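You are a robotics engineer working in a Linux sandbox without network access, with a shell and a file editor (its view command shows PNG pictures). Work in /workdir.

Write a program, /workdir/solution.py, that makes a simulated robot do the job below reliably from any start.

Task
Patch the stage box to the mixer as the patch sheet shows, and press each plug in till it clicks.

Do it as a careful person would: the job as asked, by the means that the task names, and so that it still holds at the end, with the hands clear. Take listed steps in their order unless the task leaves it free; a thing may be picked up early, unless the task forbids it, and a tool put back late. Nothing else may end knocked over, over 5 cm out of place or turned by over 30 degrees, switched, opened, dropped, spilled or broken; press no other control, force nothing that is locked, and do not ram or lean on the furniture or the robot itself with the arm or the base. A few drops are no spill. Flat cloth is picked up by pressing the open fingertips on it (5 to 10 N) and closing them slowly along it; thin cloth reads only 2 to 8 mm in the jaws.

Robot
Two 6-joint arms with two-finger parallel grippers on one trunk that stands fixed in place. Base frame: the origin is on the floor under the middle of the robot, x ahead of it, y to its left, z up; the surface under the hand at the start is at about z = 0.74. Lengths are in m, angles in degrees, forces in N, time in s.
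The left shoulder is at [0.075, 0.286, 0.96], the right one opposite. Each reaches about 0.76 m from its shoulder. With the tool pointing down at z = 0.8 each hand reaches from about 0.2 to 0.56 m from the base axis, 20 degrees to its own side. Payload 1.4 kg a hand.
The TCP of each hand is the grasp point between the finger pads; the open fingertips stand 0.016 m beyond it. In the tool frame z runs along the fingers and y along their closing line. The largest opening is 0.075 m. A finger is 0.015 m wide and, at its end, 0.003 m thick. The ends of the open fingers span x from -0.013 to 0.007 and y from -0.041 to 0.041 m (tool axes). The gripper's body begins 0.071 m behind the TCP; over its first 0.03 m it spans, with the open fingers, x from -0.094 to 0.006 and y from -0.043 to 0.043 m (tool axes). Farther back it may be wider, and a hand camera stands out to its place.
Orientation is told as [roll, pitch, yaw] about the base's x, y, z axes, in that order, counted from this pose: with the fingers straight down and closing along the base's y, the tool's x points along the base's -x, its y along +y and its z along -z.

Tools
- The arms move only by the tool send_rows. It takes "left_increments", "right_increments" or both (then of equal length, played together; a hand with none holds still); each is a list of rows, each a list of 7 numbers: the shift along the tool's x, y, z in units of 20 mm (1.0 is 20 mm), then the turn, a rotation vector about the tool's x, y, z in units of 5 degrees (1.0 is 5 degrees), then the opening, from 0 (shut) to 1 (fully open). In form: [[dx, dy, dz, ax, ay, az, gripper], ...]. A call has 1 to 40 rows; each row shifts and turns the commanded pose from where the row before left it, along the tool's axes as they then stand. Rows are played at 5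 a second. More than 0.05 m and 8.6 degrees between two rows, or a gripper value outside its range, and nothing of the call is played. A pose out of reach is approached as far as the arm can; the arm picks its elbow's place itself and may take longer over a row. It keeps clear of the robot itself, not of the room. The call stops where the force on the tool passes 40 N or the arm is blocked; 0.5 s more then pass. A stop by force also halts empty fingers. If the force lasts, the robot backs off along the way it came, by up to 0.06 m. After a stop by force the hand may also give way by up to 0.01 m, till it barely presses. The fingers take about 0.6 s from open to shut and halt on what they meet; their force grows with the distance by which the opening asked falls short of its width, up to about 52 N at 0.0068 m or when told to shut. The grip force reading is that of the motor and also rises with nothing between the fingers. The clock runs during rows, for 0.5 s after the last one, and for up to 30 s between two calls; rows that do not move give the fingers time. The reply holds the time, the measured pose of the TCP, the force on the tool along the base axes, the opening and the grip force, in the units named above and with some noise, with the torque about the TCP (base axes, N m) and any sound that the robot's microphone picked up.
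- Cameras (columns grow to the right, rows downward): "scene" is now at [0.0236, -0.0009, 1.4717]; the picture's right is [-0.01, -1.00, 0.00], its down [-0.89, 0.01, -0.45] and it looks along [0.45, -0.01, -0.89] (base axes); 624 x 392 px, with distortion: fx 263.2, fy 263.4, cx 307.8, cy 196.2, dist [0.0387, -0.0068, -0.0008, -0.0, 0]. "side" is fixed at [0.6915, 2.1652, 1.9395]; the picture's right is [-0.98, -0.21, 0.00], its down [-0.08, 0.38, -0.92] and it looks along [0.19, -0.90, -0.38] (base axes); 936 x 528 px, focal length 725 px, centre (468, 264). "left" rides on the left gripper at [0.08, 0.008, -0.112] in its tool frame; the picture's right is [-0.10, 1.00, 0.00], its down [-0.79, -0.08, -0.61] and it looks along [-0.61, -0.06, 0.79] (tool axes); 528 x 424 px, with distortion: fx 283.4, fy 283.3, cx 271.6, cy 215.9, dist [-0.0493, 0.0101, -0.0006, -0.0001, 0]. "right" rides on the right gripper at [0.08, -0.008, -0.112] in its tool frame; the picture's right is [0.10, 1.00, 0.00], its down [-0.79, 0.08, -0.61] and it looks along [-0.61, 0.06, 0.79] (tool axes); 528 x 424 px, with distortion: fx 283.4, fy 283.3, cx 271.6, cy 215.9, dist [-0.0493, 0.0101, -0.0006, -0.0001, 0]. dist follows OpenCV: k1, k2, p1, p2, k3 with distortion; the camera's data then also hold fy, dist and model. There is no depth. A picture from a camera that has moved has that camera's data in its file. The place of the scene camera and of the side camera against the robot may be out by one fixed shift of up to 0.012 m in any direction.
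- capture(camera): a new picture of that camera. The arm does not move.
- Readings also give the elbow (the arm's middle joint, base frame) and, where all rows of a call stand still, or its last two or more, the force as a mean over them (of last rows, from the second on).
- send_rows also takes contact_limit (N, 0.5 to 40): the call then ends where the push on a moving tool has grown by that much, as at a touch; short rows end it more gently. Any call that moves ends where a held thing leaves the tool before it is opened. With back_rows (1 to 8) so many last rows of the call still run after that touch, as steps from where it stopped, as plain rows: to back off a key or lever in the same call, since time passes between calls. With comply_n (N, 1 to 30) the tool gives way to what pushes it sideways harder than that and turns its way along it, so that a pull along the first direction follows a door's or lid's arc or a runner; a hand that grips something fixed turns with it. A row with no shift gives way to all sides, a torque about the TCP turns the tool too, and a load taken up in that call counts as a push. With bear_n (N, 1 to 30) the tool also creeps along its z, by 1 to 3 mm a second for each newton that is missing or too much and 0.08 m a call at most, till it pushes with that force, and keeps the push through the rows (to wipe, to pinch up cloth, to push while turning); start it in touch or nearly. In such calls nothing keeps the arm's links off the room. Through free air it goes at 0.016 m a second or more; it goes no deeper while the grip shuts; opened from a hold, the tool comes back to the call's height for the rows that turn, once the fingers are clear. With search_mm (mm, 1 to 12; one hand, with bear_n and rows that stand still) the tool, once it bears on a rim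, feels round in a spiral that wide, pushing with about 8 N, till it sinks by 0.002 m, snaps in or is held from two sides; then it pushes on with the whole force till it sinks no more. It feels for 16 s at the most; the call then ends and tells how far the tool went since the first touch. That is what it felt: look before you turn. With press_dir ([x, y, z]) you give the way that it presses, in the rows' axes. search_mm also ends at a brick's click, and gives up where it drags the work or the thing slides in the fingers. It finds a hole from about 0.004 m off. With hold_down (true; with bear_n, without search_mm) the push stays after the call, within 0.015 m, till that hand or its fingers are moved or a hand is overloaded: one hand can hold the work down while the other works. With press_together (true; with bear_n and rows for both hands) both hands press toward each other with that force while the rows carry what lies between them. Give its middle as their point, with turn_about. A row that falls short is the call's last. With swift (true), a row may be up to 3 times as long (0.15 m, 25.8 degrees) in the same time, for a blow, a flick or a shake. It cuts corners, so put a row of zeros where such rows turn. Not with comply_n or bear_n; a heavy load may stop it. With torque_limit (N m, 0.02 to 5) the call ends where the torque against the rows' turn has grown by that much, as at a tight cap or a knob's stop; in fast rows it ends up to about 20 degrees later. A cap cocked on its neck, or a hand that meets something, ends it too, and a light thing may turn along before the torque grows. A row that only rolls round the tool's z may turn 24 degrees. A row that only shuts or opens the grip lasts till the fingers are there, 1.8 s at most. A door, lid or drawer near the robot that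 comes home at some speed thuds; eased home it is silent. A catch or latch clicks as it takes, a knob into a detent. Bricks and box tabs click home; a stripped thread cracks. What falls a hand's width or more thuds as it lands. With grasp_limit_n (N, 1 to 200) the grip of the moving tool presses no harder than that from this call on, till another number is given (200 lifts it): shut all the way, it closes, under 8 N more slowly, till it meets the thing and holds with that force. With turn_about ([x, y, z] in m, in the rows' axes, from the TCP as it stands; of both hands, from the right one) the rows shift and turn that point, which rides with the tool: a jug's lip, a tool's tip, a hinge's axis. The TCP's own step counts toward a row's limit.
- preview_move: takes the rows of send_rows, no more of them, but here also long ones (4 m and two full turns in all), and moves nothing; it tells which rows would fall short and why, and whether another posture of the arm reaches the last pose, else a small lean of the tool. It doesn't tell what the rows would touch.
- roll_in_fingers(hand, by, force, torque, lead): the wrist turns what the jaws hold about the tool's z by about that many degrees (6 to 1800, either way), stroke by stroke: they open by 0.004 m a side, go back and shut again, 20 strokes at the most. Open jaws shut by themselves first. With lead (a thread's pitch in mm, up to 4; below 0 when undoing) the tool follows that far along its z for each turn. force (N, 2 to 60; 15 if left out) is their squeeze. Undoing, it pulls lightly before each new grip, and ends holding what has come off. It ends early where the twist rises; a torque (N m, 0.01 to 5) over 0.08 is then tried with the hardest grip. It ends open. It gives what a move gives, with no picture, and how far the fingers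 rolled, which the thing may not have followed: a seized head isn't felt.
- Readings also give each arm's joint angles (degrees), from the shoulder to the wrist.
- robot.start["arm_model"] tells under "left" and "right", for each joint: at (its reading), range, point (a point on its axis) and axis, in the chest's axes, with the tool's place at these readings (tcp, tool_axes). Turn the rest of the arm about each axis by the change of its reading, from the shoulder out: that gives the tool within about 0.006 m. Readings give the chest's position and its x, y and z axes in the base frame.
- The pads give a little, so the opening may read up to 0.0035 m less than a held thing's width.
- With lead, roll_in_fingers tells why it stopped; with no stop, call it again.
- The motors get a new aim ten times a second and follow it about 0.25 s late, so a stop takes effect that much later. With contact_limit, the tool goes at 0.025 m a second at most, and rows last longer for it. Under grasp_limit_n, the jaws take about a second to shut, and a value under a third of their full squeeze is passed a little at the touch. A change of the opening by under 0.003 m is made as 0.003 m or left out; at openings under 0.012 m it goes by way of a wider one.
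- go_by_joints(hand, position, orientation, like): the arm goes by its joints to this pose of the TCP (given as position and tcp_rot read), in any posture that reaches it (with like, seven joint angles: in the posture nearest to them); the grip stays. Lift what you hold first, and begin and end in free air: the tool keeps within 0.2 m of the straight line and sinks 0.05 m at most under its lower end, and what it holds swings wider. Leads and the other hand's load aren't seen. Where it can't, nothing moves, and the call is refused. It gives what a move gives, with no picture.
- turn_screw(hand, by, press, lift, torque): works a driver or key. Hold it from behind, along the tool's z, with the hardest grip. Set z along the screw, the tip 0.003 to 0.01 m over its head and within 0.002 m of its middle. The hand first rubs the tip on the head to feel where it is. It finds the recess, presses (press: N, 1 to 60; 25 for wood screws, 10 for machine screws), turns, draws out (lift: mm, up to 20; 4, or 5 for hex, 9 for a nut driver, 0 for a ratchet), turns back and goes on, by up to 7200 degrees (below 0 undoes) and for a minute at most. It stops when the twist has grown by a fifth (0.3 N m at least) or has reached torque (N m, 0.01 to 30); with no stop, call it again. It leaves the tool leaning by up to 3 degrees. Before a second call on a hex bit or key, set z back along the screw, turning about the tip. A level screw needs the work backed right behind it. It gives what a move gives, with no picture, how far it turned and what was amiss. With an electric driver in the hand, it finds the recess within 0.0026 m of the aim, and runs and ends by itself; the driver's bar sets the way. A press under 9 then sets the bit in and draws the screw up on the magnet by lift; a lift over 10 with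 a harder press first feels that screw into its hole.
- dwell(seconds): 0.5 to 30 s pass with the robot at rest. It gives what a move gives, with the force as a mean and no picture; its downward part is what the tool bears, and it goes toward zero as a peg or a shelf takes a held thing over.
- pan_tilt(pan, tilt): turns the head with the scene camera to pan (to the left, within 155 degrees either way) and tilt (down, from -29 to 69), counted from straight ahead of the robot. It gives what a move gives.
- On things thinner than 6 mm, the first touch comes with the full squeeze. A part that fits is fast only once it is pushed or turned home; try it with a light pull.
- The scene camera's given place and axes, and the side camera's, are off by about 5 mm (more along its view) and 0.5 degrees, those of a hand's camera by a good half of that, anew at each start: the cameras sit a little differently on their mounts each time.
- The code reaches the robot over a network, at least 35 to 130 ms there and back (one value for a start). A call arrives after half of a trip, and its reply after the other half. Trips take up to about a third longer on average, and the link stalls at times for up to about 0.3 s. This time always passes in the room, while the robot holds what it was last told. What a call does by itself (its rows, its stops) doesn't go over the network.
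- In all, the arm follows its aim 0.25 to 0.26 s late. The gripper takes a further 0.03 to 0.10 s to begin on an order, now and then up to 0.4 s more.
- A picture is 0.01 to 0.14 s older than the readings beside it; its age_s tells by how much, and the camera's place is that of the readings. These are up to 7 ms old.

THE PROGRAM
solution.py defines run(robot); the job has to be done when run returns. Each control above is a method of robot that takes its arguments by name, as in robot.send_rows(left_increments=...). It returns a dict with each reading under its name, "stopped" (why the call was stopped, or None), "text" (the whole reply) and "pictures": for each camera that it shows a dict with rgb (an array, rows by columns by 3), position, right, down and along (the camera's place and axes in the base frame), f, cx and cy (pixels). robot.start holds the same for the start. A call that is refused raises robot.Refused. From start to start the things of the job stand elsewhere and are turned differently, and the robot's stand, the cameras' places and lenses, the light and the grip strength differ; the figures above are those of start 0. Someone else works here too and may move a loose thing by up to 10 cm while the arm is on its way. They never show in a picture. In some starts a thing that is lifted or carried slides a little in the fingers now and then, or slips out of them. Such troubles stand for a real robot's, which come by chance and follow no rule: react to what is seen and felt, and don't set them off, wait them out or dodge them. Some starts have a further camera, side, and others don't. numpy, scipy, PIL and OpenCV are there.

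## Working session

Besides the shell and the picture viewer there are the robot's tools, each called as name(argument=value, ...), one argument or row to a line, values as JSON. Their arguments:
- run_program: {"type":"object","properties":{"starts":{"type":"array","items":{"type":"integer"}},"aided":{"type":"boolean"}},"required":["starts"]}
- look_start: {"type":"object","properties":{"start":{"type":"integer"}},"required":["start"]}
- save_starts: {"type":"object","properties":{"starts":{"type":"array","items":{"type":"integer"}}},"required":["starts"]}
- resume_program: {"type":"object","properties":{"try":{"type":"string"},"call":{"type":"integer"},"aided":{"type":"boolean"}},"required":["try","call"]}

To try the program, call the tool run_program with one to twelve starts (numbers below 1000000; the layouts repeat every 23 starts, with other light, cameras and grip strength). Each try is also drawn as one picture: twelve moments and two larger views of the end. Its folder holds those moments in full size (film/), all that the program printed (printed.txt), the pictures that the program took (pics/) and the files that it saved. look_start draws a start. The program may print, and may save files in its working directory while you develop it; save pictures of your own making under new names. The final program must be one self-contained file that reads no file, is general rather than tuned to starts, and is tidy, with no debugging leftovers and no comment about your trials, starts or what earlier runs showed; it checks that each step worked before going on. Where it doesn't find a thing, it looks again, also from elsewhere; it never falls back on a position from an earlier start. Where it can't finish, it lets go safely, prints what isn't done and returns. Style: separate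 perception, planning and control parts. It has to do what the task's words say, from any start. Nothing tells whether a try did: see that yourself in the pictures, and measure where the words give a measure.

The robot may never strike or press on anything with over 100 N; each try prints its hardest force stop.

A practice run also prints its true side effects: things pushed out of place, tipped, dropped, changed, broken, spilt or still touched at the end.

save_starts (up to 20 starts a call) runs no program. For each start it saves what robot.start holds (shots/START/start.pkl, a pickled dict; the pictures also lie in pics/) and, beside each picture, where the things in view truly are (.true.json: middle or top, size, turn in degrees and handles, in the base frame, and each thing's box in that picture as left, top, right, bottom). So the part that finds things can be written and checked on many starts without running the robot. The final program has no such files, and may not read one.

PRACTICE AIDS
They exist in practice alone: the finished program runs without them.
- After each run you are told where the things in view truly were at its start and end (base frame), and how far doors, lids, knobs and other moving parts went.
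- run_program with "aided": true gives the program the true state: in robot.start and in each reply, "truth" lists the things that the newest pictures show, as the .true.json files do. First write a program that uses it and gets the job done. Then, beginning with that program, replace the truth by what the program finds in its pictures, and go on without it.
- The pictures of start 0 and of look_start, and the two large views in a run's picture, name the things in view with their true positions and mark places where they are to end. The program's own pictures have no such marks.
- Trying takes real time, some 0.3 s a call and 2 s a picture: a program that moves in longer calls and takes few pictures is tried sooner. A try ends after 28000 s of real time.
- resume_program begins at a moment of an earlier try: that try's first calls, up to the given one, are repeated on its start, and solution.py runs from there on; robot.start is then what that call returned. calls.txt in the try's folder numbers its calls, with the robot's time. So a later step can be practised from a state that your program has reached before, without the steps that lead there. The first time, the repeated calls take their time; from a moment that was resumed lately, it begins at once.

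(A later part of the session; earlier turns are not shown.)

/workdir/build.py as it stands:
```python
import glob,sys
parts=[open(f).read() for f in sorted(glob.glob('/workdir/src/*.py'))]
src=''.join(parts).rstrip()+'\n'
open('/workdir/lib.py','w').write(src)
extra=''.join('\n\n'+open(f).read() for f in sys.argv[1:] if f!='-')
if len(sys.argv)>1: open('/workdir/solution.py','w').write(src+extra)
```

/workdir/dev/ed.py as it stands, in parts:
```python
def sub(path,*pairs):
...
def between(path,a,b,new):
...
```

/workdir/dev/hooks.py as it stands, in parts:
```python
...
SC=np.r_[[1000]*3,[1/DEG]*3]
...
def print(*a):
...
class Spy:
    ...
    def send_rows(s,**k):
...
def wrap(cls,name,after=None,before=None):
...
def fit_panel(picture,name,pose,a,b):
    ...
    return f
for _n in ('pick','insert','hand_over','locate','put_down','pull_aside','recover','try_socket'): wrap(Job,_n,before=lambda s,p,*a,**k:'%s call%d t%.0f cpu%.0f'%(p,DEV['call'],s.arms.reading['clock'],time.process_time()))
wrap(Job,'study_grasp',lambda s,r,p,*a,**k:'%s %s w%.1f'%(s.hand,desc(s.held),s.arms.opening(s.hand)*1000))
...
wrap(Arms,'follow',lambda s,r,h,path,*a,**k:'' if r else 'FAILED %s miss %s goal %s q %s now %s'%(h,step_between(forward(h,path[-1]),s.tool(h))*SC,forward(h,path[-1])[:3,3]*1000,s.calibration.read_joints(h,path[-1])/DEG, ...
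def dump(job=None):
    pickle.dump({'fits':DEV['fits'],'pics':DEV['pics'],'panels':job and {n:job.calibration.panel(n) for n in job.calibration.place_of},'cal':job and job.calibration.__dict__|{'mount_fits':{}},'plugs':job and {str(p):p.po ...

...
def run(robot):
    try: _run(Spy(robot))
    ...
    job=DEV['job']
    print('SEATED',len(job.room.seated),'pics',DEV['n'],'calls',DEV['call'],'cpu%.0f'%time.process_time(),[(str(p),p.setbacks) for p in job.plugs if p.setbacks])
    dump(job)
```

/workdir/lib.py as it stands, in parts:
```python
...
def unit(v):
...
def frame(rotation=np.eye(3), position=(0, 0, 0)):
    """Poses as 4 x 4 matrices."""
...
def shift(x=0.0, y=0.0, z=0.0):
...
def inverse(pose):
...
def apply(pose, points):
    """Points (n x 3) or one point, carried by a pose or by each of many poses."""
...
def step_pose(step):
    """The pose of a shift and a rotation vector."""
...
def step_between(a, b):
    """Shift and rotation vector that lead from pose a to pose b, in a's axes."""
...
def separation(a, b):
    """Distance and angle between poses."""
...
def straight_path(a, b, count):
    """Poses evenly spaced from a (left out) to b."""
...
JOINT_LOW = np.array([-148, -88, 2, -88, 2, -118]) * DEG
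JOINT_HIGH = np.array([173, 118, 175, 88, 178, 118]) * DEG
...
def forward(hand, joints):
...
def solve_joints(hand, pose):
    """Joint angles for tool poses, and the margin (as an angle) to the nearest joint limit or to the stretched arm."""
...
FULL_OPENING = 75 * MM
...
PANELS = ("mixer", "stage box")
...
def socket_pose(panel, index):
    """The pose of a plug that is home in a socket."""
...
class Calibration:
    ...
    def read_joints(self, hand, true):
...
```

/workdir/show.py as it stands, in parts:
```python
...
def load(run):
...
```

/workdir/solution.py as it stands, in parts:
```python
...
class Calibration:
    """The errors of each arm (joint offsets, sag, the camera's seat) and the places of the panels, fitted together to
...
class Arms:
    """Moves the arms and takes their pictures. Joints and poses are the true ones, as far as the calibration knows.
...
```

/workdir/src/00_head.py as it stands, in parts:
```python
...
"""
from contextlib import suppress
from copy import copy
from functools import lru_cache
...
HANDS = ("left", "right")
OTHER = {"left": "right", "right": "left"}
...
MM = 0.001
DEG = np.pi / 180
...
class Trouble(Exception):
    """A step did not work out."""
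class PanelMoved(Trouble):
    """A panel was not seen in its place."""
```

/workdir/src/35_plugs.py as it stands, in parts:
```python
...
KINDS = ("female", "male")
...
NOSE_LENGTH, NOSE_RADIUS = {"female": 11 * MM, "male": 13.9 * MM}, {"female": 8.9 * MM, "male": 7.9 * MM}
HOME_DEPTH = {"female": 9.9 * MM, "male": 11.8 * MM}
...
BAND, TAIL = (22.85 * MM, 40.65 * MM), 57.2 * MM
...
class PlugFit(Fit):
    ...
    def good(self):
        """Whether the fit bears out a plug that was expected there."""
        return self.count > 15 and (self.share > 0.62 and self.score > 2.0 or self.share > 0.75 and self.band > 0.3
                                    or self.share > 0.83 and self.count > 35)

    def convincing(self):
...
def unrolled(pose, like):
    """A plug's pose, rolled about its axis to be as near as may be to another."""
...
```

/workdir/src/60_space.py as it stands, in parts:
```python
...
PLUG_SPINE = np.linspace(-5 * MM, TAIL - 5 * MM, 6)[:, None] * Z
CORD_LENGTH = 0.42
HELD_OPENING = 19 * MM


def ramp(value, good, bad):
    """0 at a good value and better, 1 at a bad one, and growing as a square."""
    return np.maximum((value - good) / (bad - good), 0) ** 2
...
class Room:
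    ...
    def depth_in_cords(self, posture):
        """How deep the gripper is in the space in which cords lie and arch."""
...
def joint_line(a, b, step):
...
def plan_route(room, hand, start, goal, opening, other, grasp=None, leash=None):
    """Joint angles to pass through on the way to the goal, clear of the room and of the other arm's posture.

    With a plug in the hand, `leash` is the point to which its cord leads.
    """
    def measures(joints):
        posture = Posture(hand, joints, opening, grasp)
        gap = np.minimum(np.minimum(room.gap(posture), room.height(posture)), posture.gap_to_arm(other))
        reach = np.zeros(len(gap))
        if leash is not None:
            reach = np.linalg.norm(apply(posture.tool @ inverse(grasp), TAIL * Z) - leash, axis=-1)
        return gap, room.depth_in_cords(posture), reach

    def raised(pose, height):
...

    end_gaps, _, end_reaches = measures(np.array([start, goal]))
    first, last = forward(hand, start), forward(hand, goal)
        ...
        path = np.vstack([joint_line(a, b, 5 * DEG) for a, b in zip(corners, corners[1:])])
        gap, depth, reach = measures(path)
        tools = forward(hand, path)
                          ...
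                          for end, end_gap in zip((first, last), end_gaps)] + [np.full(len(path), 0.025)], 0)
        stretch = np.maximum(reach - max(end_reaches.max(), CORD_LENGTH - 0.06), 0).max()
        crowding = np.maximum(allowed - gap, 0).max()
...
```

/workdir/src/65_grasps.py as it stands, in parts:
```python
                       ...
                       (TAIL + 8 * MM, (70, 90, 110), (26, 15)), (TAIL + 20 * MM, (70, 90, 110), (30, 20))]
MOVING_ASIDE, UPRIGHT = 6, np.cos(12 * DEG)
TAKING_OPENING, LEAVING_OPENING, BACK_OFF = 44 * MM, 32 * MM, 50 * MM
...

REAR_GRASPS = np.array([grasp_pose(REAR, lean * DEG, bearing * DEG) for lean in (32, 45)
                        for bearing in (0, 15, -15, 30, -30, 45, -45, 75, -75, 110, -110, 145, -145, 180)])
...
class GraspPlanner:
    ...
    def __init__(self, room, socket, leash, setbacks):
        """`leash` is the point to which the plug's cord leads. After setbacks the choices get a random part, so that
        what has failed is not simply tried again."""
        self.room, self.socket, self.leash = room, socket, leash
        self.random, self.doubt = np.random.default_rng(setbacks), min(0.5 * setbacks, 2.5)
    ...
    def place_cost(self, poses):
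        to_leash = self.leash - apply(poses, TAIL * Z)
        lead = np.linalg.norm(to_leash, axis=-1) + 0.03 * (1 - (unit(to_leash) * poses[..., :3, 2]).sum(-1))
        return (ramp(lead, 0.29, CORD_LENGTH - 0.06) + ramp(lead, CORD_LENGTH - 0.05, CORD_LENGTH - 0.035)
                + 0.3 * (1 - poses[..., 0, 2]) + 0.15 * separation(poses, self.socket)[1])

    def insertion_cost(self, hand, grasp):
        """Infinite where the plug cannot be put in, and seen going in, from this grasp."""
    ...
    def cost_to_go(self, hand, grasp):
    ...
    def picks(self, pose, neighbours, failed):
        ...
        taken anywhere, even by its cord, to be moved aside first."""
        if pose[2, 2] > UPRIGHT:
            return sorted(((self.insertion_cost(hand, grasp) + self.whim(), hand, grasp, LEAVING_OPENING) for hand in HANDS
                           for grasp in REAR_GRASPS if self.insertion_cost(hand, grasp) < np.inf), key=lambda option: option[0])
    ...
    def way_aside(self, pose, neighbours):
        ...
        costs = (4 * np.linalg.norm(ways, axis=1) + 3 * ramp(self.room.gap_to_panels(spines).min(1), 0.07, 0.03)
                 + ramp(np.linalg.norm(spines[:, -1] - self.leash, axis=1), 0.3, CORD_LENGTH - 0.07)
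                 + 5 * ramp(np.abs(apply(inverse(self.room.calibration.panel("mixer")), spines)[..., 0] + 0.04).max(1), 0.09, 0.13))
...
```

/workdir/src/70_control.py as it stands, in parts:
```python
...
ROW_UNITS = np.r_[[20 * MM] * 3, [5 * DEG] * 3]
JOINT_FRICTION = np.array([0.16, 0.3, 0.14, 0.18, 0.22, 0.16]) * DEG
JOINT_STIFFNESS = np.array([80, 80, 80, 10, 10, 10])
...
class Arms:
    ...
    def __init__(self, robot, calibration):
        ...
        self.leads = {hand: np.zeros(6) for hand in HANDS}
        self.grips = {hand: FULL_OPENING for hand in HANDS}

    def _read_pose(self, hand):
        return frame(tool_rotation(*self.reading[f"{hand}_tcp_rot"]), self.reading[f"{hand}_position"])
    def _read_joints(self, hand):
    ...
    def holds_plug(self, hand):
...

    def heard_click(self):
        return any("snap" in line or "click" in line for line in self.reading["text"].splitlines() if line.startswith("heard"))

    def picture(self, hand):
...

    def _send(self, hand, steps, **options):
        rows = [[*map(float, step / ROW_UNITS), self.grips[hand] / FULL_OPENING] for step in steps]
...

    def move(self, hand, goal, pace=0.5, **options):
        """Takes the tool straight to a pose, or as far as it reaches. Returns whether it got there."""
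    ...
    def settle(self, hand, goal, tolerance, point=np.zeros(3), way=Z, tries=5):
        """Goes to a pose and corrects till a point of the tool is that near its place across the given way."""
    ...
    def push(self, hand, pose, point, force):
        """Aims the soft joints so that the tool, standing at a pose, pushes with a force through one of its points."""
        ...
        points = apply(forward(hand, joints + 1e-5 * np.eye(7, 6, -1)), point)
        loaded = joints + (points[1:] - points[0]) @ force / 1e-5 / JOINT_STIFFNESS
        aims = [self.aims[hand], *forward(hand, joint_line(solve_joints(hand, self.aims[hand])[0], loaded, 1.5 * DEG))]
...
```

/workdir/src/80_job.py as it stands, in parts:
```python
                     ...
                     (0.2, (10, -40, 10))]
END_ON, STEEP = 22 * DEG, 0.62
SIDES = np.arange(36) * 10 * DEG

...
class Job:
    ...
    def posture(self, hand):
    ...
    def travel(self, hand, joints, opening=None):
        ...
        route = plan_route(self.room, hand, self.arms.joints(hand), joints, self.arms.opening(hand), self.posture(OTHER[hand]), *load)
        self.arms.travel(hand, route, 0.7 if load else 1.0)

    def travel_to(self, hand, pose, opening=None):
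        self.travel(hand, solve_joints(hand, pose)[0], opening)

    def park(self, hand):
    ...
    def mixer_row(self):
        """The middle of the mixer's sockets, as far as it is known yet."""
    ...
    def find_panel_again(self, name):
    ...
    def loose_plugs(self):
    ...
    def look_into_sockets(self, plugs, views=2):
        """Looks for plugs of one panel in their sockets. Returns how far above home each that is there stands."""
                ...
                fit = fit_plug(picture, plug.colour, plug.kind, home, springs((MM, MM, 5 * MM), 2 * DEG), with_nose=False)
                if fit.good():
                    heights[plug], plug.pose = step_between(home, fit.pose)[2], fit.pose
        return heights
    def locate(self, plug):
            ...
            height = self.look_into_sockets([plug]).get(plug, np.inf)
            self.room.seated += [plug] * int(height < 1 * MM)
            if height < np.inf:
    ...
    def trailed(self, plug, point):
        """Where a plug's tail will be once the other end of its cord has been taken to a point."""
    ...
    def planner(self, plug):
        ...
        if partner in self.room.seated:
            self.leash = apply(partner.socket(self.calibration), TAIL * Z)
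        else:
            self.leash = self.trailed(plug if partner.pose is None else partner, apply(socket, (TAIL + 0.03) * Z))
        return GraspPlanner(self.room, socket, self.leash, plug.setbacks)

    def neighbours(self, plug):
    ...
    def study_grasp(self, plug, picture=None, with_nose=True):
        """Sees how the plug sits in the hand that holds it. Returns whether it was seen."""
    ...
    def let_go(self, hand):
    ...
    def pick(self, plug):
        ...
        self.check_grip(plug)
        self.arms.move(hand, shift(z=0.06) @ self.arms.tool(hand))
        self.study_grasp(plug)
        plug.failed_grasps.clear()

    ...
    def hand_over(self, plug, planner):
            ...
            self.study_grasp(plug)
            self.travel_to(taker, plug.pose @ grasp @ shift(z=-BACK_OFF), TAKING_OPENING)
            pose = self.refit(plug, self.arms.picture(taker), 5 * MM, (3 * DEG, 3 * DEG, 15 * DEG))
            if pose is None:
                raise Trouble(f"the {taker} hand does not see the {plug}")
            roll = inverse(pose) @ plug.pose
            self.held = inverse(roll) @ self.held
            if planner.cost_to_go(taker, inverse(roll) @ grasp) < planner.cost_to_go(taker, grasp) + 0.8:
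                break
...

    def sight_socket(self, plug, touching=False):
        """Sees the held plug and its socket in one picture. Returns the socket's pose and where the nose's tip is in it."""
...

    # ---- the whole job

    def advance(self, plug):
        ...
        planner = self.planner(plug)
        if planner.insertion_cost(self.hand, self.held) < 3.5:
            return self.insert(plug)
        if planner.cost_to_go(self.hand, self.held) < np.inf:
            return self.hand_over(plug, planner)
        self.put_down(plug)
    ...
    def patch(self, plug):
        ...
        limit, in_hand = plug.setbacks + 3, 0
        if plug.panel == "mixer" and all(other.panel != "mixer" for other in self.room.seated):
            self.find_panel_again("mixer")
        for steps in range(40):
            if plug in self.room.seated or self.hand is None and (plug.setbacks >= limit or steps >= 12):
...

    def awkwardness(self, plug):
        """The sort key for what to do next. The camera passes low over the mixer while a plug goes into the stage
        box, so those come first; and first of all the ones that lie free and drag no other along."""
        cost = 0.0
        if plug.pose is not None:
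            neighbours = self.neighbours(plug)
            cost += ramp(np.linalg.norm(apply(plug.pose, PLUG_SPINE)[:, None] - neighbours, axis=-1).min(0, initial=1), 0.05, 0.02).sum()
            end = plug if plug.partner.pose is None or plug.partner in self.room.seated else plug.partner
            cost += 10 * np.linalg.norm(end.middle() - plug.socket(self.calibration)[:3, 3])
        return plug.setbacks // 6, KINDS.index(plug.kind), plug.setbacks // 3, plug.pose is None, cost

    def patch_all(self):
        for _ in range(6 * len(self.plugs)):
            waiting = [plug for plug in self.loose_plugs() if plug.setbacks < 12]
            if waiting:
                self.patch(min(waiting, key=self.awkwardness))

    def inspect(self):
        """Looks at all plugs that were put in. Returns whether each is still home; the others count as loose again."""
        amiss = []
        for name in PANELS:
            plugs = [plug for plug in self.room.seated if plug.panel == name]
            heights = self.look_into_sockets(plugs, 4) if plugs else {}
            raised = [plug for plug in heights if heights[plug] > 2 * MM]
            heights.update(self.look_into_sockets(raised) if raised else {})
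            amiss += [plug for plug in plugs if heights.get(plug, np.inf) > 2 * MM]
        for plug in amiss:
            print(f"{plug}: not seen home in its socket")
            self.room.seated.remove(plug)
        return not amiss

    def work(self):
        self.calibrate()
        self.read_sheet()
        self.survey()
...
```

```bash
cd /workdir && cat src/30_panels.py | head -75; grep -n "def springs" -A14 src/20_picture.py; grep -n "class Fit" -A14 src/20_picture.py
```

```text
# ======================================================================================================================
# Perception: the mixer and the stage box
# ======================================================================================================================
# A panel's frame lies in its top, in the middle of its row of sockets: z up, the white marks toward -x.

PANELS = ("mixer", "stage box")
SOCKET_NAMES = {"mixer": "123456", "stage box": "ABCDEF"}
SOCKET_PITCH = 44 * MM
SOCKET_Y = (2.5 - np.arange(6)) * SOCKET_PITCH
PANEL_HEIGHT, PANEL_HALF_WIDTH, FLANGE_HEIGHT = 52 * MM, 142 * MM, 0.9 * MM
PANEL_X = {"mixer": (-155 * MM, 25 * MM), "stage box": (-58 * MM, 25 * MM)}
NOMINAL_TABLE = 0.74


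def panel_edges(name):
    edges = Edges()
    for y in SOCKET_Y:
        edges.add_rectangle(np.array([-12.85 * MM, y, 1.6 * MM]), 2.25 * MM * X, 2.5 * MM * Y, 1.5 * MM)
        if name == "mixer":
            edges.add_rectangle(np.array([-29.8 * MM, y, 0]), 8.5 * MM * X, 15 * MM * Y, 3 * MM)
            edges.add_circle(np.array([-51.8 * MM, y, 9.2 * MM]), 5.1 * MM, 10, mix=(1, -0.5, -0.5), weight=0.7)
            edges.add_circle(np.array([-76.8 * MM, y, 9.2 * MM]), 5.1 * MM, 10, mix=(-1, 0, 1), weight=0.7)
        else:
            for side in (-1, 1):
                corner = np.array([0, y + side * 13.6 * MM, FLANGE_HEIGHT])
                edges.add_line(corner - 13 * MM * X, corner + 13 * MM * X, 4 * MM, side * Y, mix=(-2, 0, 2), weight=0.7)
    if name == "stage box":
        edges.add_rectangle(np.array([-36.8 * MM, 0, 0]), 17 * MM * X, 138 * MM * Y, 4 * MM, mix=(0.7, 0.3, 0))
        edges.add_line((25 * MM, -0.135, 0), (25 * MM, 0.135, 0), 8 * MM, X, mix=(1, 0, 0), weight=0.3)
    return edges.table()


PANEL_EDGES = {name: panel_edges(name) for name in PANELS}


def panel_sketch(name, pitch):
    """A rough drawing of the far part of a panel's top, from x = 22 mm toward the robot."""
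    scale = 4
    sketch = np.zeros((scale * (112 if name == "mixer" else 80), scale * 284, 3), np.float32)
    sketch[:] = (0.27, 0.27, 0.29) if name == "mixer" else (0.2, 0.35, 0.65)

    def patch(x, y, length, width, colour):
        corners = [(round(scale * (142 - y + k * width / 2)), round(scale * (22 - x + k * length / 2))) for k in (-1, 1)]
        cv2.rectangle(sketch, *corners, colour, -1)

    if name == "stage box":
        patch(-37, 0, 34, 276, (0.9,) * 3)
    for y in SOCKET_Y / MM:
        patch(0, y, 31, 27, (0.2,) * 3)
        patch(0, y, 16, 16, (0.05,) * 3)
        patch(-13, y, 5, 5, (0.9,) * 3)
        if name == "mixer":
            patch(-30, y, 17, 30, (0.9,) * 3)
            patch(-30, y, 11, 8, (0.55,) * 3)
        else:
            patch(-31, y, 13, 10, (0.6,) * 3)
            patch(-47, y, 7, 22, (0.7,) * 3)
    return cv2.resize(sketch, None, fx=MM / scale / pitch, fy=MM / scale / pitch, interpolation=cv2.INTER_AREA)


def panel_candidates(picture, name, height, count=4):
    """Poses at which a panel's sketch matches the picture best."""
    pitch, x_range, y_range = 2.5 * MM, (-0.3, 0.27), (-0.45, 0.45)

    def detail(image):
        both = np.dstack([image.min(2), image[..., 2] - image[..., 0]])
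        return both - cv2.GaussianBlur(both, (0, 0), 5)

    sketch = detail(panel_sketch(name, pitch))
    found = []
    for yaw in np.arange(-16, 17, 4) * DEG:
        for rise in (-0.012, 0, 0.012):
            plane = frame(turn(yaw * Z), (0.45, -0.05, height + rise))
            flat, seen = picture.flatten(plane, x_range, y_range, pitch, picture.tones)
            seen = cv2.erode(seen.astype(np.uint8), np.ones((7, 7), np.uint8))
205:def springs(shifts, turns, about=np.eye(4)):
206-    """Information matrix of a pose known to within these shifts and turns along the axes of `about`, a frame given in
207-    the pose's own frame."""
208-    back = about[:3, :3].T
209-    carry = np.zeros((6, 6))
210-    carry[:3, :3] = carry[3:, 3:] = back
211-    carry[:3, 3:] = back @ np.cross(np.eye(3), about[:3, 3]).T
212-    spreads = np.r_[np.broadcast_to(shifts, 3), np.broadcast_to(turns, 3)]
213-    return carry.T @ np.diag(spreads ** -2.0) @ carry
214-
215-
216-def finger_edges():
217-    """The outline of the fully open fingers as the hand's own camera sees it."""
218-    edges = Edges()
219-    for side in (-1, 1):
161:class Fit:
162-    """A fitted pose, its information matrix (for a shift and a turn in its own axes), and how many of the model's
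163-    edges in view were found."""
164-
165-    def __init__(self, pose, information, count, expected):
166-        self.pose, self.information, self.count, self.expected = pose, information, count, expected
167-        self.share = count / max(expected, 1)
168-        self.merit = count - 0.6 * (expected - count)
169-
170-    def covariance(self):
171-        return np.linalg.inv(self.information + np.diag([1.0] * 3 + [0.1] * 3))
172-
173-
174-def fit_pose(picture, model, pose, stiffness, reaches, prior=None):
175-    """Fits the pose of a model to its edges in a picture.
```

```bash
cd /workdir && cat > /tmp/e1.py <<'EOF'
import sys
sys.path.insert(0,'dev')
from ed import *
sub('src/00_head.py',('from contextlib import suppress\n','from collections import namedtuple\nfrom contextlib import suppress\n'))
C='src/70_control.py'
sub(C,('''        self.grips = {hand: FULL_OPENING for hand in HANDS}
''','''        self.grips = {hand: FULL_OPENING for hand in HANDS}
        self.popped = False
'''),
('''    def heard_click(self):
        return any("snap" in line or "click" in line for line in self.reading["text"].splitlines() if line.startswith("heard"))
''','''    def heard(self, *sounds):
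        lines = [line for line in self.reading["text"].splitlines() if line.startswith("heard")]
        return any(sound in line for line in lines for sound in sounds)
'''))
between(C,'    def _send(','    def move(','''    def _send(self, hand, aims, **options):
        """Leads the aim through some poses and rests on the last. Returns whether the call ran to its end."""
        poses = [self.aims[hand]]
        for aim in aims:
            distance, angle = separation(poses[-1], aim)
            poses += list(straight_path(poses[-1], aim, 1 + int(max(distance / 0.048, angle / (8.3 * DEG)))))
        steps = step_between(np.array(poses), np.array(poses[1:] + poses[-1:]))
        rows = [[*map(float, step / ROW_UNITS), self.grips[hand] / FULL_OPENING] for step in steps]
        try:
            self.reading = self.robot.send_rows(**{f"{hand}_increments": rows}, **options)
        except self.robot.Refused as refusal:
            raise Trouble(f"the {hand} arm refused a move: {refusal}") from refusal
        self.aims[hand], self.popped = poses[-1], self.popped or self.heard("pop")
        if self.reading["stopped"]:
            self._take_up_aim(hand)
        return not self.reading["stopped"]

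    def _take_up_aim(self, hand):
        self.aims[hand] = forward(hand, self._read_joints(hand) + self.leads[hand])

    def grip(self, hand, opening):
        """Sets the fingers; 0 shuts them with their full force."""
        if opening != self.grips[hand]:
            self.grips[hand] = opening
            self._send(hand, [self.aims[hand]] * 2)

    def follow(self, hand, path, pace=1.0, stride=30, **options):
        """Goes along closely spaced joint angles, checking after each stride of rows. Returns whether the arm got to
        their end; where something holds it back, it gives way by a few rows."""
        read = np.vstack([self._read_joints(hand), self.calibration.read_joints(hand, path)])
        distance, angle = separation(*(forward(hand, part) for part in (read[:-1], read[1:])))
        progress = np.r_[0, np.cumsum(np.maximum(distance / 0.032, angle / (6 * DEG)))] / pace
        marks = np.linspace(0, progress[-1], int(progress[-1]) + 2)
        read = np.stack([np.interp(marks, progress, column) for column in read.T], 1)
        for start in range(0, len(read) - 1, stride):
            part, aims = read[start:start + stride + 1], [self.aims[hand]]
            for before, joints in zip(part, part[1:]):
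                self.leads[hand] = np.clip(self.leads[hand] + 3 * (joints - before), -JOINT_FRICTION, JOINT_FRICTION)
                aims.append(forward(hand, joints + self.leads[hand]))
            if not self._send(hand, aims[1:], **options):
                return False
            miss = step_between(forward(hand, part[-1]), self._read_pose(hand))
            if np.linalg.norm(miss[:3]) > 15 * MM:
                self._send(hand, aims[-2:-5:-1])
                self._take_up_aim(hand)
                return False
            self.aims[hand] = aims[-1] @ step_pose(0.35 * miss)
        return True

    def travel(self, hand, corners):
        """Goes through joint angles; with a plug in the hand slowly and in short strides, as its cord may catch."""
        corners = [self.joints(hand), *corners]
        path = np.vstack([joint_line(a, b, DEG) for a, b in zip(corners, corners[1:])])
        if not (self.follow(hand, path, 0.7, 3) if self.holds_plug(hand) else self.follow(hand, path)):
            raise Trouble(f"the {hand} arm was held up on its way")

''')
between(C,'        loaded = joints +',None,'''        loaded = np.clip(joints + (points[1:] - points[0]) @ force / 1e-5 / JOINT_STIFFNESS, JOINT_LOW, JOINT_HIGH)
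        self.leads[hand] = np.zeros(6)
        self._send(hand, forward(hand, joint_line(solve_joints(hand, self.aims[hand])[0], loaded, 1.5 * DEG)))

''')

S='src/60_space.py'
sub(S,('''HELD_OPENING = 19 * MM
''','''HELD_OPENING = 19 * MM

# The point to which a held plug's cord leads, and how far from there the plug's tail may be taken.
Leash = namedtuple("Leash", "point length")
'''),
('''    """Joint angles to pass through on the way to the goal, clear of the room and of the other arm's posture.

    With a plug in the hand, `leash` is the point to which its cord leads.
    """
''','''    """Joint angles to pass through on the way to the goal, clear of the room and of the other arm's posture."""
'''),
('''        reach = np.zeros(len(gap))
        if leash is not None:
            reach = np.linalg.norm(apply(posture.tool @ inverse(grasp), TAIL * Z) - leash, axis=-1)
        return gap, room.depth_in_cords(posture), reach
''','''        overreach = np.zeros(len(gap))
        if leash is not None:
            tails = apply(posture.tool @ inverse(grasp), TAIL * Z)
            overreach = np.maximum(np.linalg.norm(tails - leash.point, axis=-1) - leash.length + 0.01, 0)
        return gap, room.depth_in_cords(posture), overreach
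'''),
('end_gaps, _, end_reaches =','end_gaps, _, end_overreach ='),
('gap, depth, reach = measures(path)','gap, depth, overreach = measures(path)'),
('stretch = np.maximum(reach - max(end_reaches.max(), CORD_LENGTH - 0.06), 0).max()','stretch = max(overreach.max() - end_overreach.max(), 0)'))

G='src/65_grasps.py'
sub(G,('''        """`leash` is the point to which the plug's cord leads. After setbacks the choices get a random part, so that
        what has failed is not simply tried again."""
''','''        """After setbacks the choices get a random part, so that what has failed is not simply tried again."""
'''),
('to_leash = self.leash - apply','to_leash = self.leash.point - apply'),
('''        return (ramp(lead, 0.29, CORD_LENGTH - 0.06) + ramp(lead, CORD_LENGTH - 0.05, CORD_LENGTH - 0.035)
''','''        return (ramp(self.leash.length - lead, 0.08, 0.01) + ramp(self.leash.length - lead, 0, -0.015)
'''),
('ramp(np.linalg.norm(spines[:, -1] - self.leash, axis=1), 0.3, CORD_LENGTH - 0.07)','ramp(self.leash.length - np.linalg.norm(spines[:, -1] - self.leash.point, axis=1), 0.07, 0.02)'),
('''        if pose[2, 2] > UPRIGHT:
''','''        if stands_in(pose, self.socket):
'''),
('MOVING_ASIDE, UPRIGHT = 6, np.cos(12 * DEG)','MOVING_ASIDE = 6'),
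('''REAR_GRASPS = np.array(''','''def stands_in(pose, socket):
    """Whether a plug at a pose stands in a socket, home or not."""
    return separation(pose, socket)[0] < 0.02 and pose[2, 2] > np.cos(15 * DEG)


REAR_GRASPS = np.array('''))

J='src/80_job.py'
sub(J,('self.arms.travel(hand, route, 0.7 if load else 1.0)','self.arms.travel(hand, route)'),
('''        self.travel(hand, solve_joints(hand, pose)[0], opening)
''','''        joints, margin = solve_joints(hand, pose)
        if margin < 0.5 * DEG:
            raise Trouble(f"the {hand} hand cannot reach its place")
        self.travel(hand, joints, opening)
'''),
('END_ON, STEEP = 22 * DEG, 0.62','END_ON, STEEP, RAISED = 22 * DEG, 0.62, 4 * MM'),
('''                if fit.good():
                    heights''','''                if fit.good() or fit.share > 0.5 and fit.band > 0.3:
                    heights'''),
('int(height < 1 * MM)','int(height < RAISED)'),
('''            self.leash = apply(partner.socket(self.calibration), TAIL * Z)
        else:
            self.leash = self.trailed(plug if partner.pose is None else partner, apply(socket, (TAIL + 0.03) * Z))
''','''            point, spare = apply(partner.socket(self.calibration), TAIL * Z), 0.09 + 0.015 * min(plug.setbacks, 4)
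        else:
            point, spare = self.trailed(plug if partner.pose is None else partner, apply(socket, (TAIL + 0.03) * Z)), 0.05
        self.leash = Leash(point, CORD_LENGTH - spare)
'''),
('''        self.arms.move(hand, shift(z=0.06) @ self.arms.tool(hand))
        self.study_grasp(plug)
''','''        if not stands_in(pose, planner.socket):
            self.arms.move(hand, shift(z=0.06) @ self.arms.tool(hand))
        self.study_grasp(plug)
'''),
('''            self.travel_to(taker, plug.pose @ grasp @ shift(z=-BACK_OFF), TAKING_OPENING)
''','''            self.travel_to(taker, unrolled(plug.pose, near) @ grasp @ shift(z=-BACK_OFF), TAKING_OPENING)
'''),
('''            roll = inverse(pose) @ plug.pose
            self.held = inverse(roll) @ self.held
''','''            self.held, pose = inverse(plug.pose) @ pose @ self.held, unrolled(pose, near)
            roll = inverse(pose) @ plug.pose
'''),
('''        if planner.insertion_cost(self.hand, self.held) < 3.5:
            return self.insert(plug)
        if planner.cost_to_go(self.hand, self.held) < np.inf:
''','''        cost_to_go = planner.cost_to_go(self.hand, self.held)
        if stands_in(plug.pose, planner.socket) or planner.insertion_cost(self.hand, self.held) < max(3.5, cost_to_go + 0.5):
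            return self.insert(plug)
        if cost_to_go < np.inf:
'''),
('''        if plug.panel == "mixer" and all(other.panel != "mixer" for other in self.room.seated):
            self.find_panel_again("mixer")
''',''))
between(J,'    def sight_socket(','    # ---- the whole job','''    def sight_socket(self, plug):
        """Sees the held plug and its socket in one picture. Returns the socket's pose and where the nose's tip is in it."""
        picture = self.arms.picture(self.hand)
        self.study_grasp(plug, picture, with_nose=False)
        tip, panel = apply(plug.pose, -NOSE_LENGTH[plug.kind] * Z), self.calibration.panel(plug.panel)
        fit = fit_panel(picture, plug.panel, panel, 3.5 * MM, 0.7 * DEG)
        if fit.share < 0.8 and stands_in(plug.pose, socket_pose(panel, plug.index)):
            under_tip = frame(position=tip + 2 * MM * Z - socket_pose(panel, plug.index)[:3, 3]) @ panel
            fit = max(fit, fit_panel(picture, plug.panel, under_tip, 3.5 * MM, 1.5 * DEG), key=lambda fit: fit.merit)
        if fit.share < 0.45 or fit.count < 30:
            raise PanelMoved(f"the {plug.panel} is not where it was")
        socket = socket_pose(fit.pose, plug.index)
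        return socket, apply(inverse(socket), tip)

    def hover(self, plug, socket, height):
        back, nose = inverse(self.held), NOSE_LENGTH[plug.kind]
        self.arms.settle(self.hand, socket @ shift(z=nose + height) @ self.held, 0.7 * MM, apply(back, -nose * Z), back[:3, 2], 7)

    def line_up(self, plug, aside):
        """Brings the nose just over its socket, or a little aside. Returns the pose of the place that it is over."""
        self.hover(plug, self.sight_socket(plug)[0], 8 * MM)
        socket = self.sight_socket(plug)[0]
        for _ in range(3):
            self.hover(plug, socket @ shift(*aside), 2.5 * MM)
            socket, tip = self.sight_socket(plug)
            if np.linalg.norm(tip[:2] - aside) < 1.3 * MM:
                break
        return socket @ shift(*aside)

    def wipe(self, plug, way):
        """Sweeps the nose over its socket, to push aside a cord that may lie across it."""
        socket = self.sight_socket(plug)[0] @ shift(z=NOSE_LENGTH[plug.kind])
        for along, height in ((1, 0.012), (1, 0.003), (-1, 0.003), (-1, 0.012)):
            self.arms.move(self.hand, socket @ shift(*(along * way + height * Z)) @ self.held, 0.3)

    def press(self, plug, socket, held, depth, force):
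        """Presses the plug along its socket. Returns whether it clicked."""
        nose = NOSE_LENGTH[plug.kind]
        self.arms.push(self.hand, socket @ shift(z=nose - depth) @ held, apply(inverse(held), -nose * Z), -force * Z)
        return self.arms.heard("snap", "click")

    def drive_home(self, plug, socket, held, clicked=False):
        """Presses ever harder on a plug whose nose has entered, till it clicks or the hand strays off the socket.
        Returns whether the plug is seen to be home."""
        nose = NOSE_LENGTH[plug.kind]
        for force in range(10, 41, 4):
            astray = step_between(socket, self.arms.tool(self.hand) @ inverse(held))
            if clicked or np.linalg.norm(astray[:2]) > 6 * MM or np.linalg.norm(astray[3:]) > 7 * DEG:
                break
            clicked = self.press(plug, socket, held, nose, force)
        self.press(plug, socket, held, nose, 0)
        return any(self.sight_socket(plug)[1][2] < 3 * MM - HOME_DEPTH[plug.kind] for _ in range(2))

    def try_socket(self, plug, aside):
        """Feels with light presses whether the nose enters, and if so drives it home. Returns whether it is home."""
        socket = self.line_up(plug, aside)
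        nose, held, clicked, depths = NOSE_LENGTH[plug.kind], self.held, False, []
        self.arms.move(self.hand, socket @ shift(z=nose - 1.5 * MM) @ held, 0.1)
        for force in (3, 8):
            clicked = clicked or self.press(plug, socket, held, 2 * MM, force)
            depths += [] if clicked else [-self.sight_socket(plug)[1][2]]
        if clicked or depths[1] > np.clip(depths[0] + 0.8 * MM, 0.5 * MM, 2.5 * MM):
            if self.drive_home(plug, socket, held, clicked):
                return True
        self.press(plug, socket, held, 0, 0)
        self.arms.move(self.hand, socket @ shift(z=nose + 0.01) @ held, 0.3)
        return False

    def find_way_in(self, plug):
        self.park(OTHER[self.hand])
        self.travel_to(self.hand, plug.socket(self.calibration) @ shift(z=NOSE_LENGTH[plug.kind] + 0.02) @ self.held)
        for aside, sweep in SOCKET_TRIES:
            if sweep is not None:
                self.wipe(plug, sweep)
            if self.try_socket(plug, aside * unit(self.held[:2, 2])):
                return
        raise Trouble(f"the {plug} does not go in")

    def insert(self, plug):
        hand, socket = self.hand, plug.socket(self.calibration)
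        try:
            if not (stands_in(plug.pose, socket) and self.drive_home(plug, self.sight_socket(plug)[0], self.held)):
                self.find_way_in(plug)
        except Trouble as trouble:
            tool = self.arms.tool(hand)
            if self.arms.holds_plug(hand) and separation(tool @ inverse(self.held), socket)[0] < 0.03:
                self.arms.move(hand, shift(z=0.03) @ tool, 0.3)
            if isinstance(trouble, PanelMoved):
                self.find_panel_again(plug.panel)
            raise
        self.room.seated.append(plug)
        if plug.partner.pose is not None and plug.partner not in self.room.seated:
            plug.partner.pose = frame(position=self.leash.point - apply(plug.partner.pose, TAIL * Z)) @ plug.partner.pose
        self.let_go(hand)

''')
sub(J,('SIDES = np.arange(36)','''SOCKET_TRIES = [(0, None), (0, None), (2 * MM, 18 * MM * X), (-2 * MM, 14 * MM * Y), (4 * MM, None), (-4 * MM, None)]
SIDES = np.arange(36)'''))
between(J,'    def awkwardness(','    def work(','''    def awkwardness(self, plug):
        """The sort key for what to do next. A lead that is begun is finished, and the nearest leads come first, so that
        no cord is drawn over a plug that is still to be picked up."""
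        cost = np.inf
        if plug.pose is not None:
            middle = np.mean([end.middle() for end in (plug, plug.partner) if end.pose is not None], 0)
            apart = np.linalg.norm(apply(plug.pose, PLUG_SPINE)[:, None] - self.neighbours(plug), axis=-1).min(0, initial=1)
            cost = 30 * np.linalg.norm(middle - self.mixer_row()) + ramp(apart, 0.05, 0.02).sum() + KINDS.index(plug.kind)
        return plug.setbacks // 6, plug.partner not in self.room.seated, plug.setbacks // 3, cost

    def patch_all(self):
        for _ in range(6 * len(self.plugs)):
            waiting = [plug for plug in self.loose_plugs() if plug.setbacks < 12]
            if waiting:
                self.patch(min(waiting, key=self.awkwardness))
            if self.arms.popped:
                self.inspect()

    def inspect(self):
        """Looks at all plugs that were put in. Those that stand raised count as loose again, and so do those that are
        not to be seen after a plug was heard to pop out. Returns whether all are still home."""
        unseen, self.arms.popped, amiss = np.inf if self.arms.popped else 0, False, []
        for name in PANELS:
            plugs = [plug for plug in self.room.seated if plug.panel == name]
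            heights = self.look_into_sockets(plugs, 4) if plugs else {}
            raised = [plug for plug in heights if heights[plug] > RAISED]
            heights.update(self.look_into_sockets(raised) if raised else {})
            amiss += [plug for plug in plugs if heights.get(plug, unseen) > RAISED]
        for plug in amiss:
            print(f"{plug}: not home in its socket")
            self.room.seated.remove(plug)
        return not amiss

''')
sub('src/35_plugs.py',('''        return self.count > 15 and (self.share > 0.62 and self.score > 2.0 or self.share > 0.75 and self.band > 0.3
                                    or self.share > 0.83 and self.count > 35)
''','''        if self.count <= 15:
            return self.count > 9 and self.share > 0.8
        return (self.share > 0.62 and self.score > 2.0 or self.share > 0.75 and self.band > 0.3
                or self.share > 0.83 and self.count > 35)
'''))
sub('dev/hooks.py',("'recover','try_socket')","'recover','try_socket','wipe','drive_home')"),
("def dump(job=None):","""wrap(Job,'press',lambda s,r,p,socket,held,d,f:'%dN %s'%(f,step_between(socket,s.arms.tool(s.hand)@inverse(held))*SC))
def dump(job=None):"""),
("    print('SEATED',","    import resource\n    print('SEATED','%dMB'%(resource.getrusage(0).ru_maxrss/1000),"))
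EOF
python3 /tmp/e1.py && python3 build.py && python3 -c "import lib" && grep -n "UPRIGHT\|heard_click\|touching=" src/*; grep -n "look_into\|fit blue female" runs/019_start3/log.txt | head -20 | cut -c1-170
```

```text
44: pic17 left fit blue female share 0.97 n82 sc1.9 fr0.34 st1 [-3.8 -0.9  0.  -0.3 -0.1  0.4] 
46: pic18 left fit blue female share 0.96 n80 sc1.7 fr0.35 st1 [ 0.4 -0.2 -0.6  0.1  0.5  0. ] 
52: pic21 right fit blue female share 0.96 n76 sc3.6 fr0.11 st1 [ 0.9  0.2  4.1  0.  -0.4  0.5] 
54: pic22 right fit blue female share 0.97 n68 sc3.7 fr0.12 st1 [ 2.7  0.6 -2.   0.7 -2.2 -0.6] 
56: pic23 right fit blue female share 0.95 n72 sc3.3 fr0.16 st1 [-1.4  0.1 -0.1 -0.   0.7  0.4] 
60:  pic24 right fit blue female share 0.93 n60 sc3.4 fr0.22 st1 [-0.2  0.1 -0.5 -0.5  2.3  0.3] 
65:  pic25 right fit blue female share 0.90 n58 sc3.3 fr0.20 st1 [ 0.3  0.1  0.1  0.2 -0.9  0.4] 
70:  pic26 right fit blue female share 0.90 n59 sc3.3 fr0.20 st1 [-0.2 -0.1  0.  -0.1  0.3 -0.3] 
75:  pic27 right fit blue female share 0.89 n58 sc3.2 fr0.18 st1 [ 0.1  0.  -0.1 -0.1  0.3 -0.2] 
79:  pic28 right fit blue female share 0.90 n59 sc3.2 fr0.18 st1 [-0.3  0.1  0.1  0.   0.6 -0.4] 
83:  pic29 right fit blue female share 0.92 n60 sc3.4 fr0.19 st1 [-0.3 -0.1 -0.1 -0.2  0.7 -0.1] 
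89:  pic30 right fit blue female share 0.91 n59 sc3.4 fr0.22 st1 [ 0.1 -0.2  0.5 -0.3 -0.2  0. ] 
783: look_into_sockets {'red male plug': np.float64(-1.4), 'orange male plug': np.float64(-1.0), 'green male plug': np.float64(-2.0), 'yellow male plug': np.float64(-0.3)
785: pic242 right fit blue female share 0.64 n32 sc0.8 fr0.19 st0 [-0.1 -0.5  2.4 -0.2 -1.   0. ] BAD
791: pic243 right fit blue female share 0.60 n30 sc-0.0 fr0.21 st0 [-0.2 -0.   2.1  1.3 -1.5  0. ] BAD
793: pic244 left fit blue female share 0.23 n18 sc1.5 fr0.27 st1 [ -0.   -0.2   1.5   0.9  -0.1 -43.3] BAD
795: pic245 right fit blue female share 0.66 n33 sc0.6 fr0.23 st0 [ 0.3 -0.4  1.1 -1.5 -0.5  0. ] BAD
796: look_into_sockets {'green female plug': np.float64(-0.1), 'yellow female plug': np.float64(0.3), 'red female plug': np.float64(1.3), 'orange female plug': np.float64
799: look_into_sockets {'orange female plug': np.float64(-0.7)}
804:  pic247 left fit blue female share 0.68 n34 sc0.6 fr0.24 st0 [ 0.3 -0.1  1.8  0.1 -1.4  0. ] BAD
```

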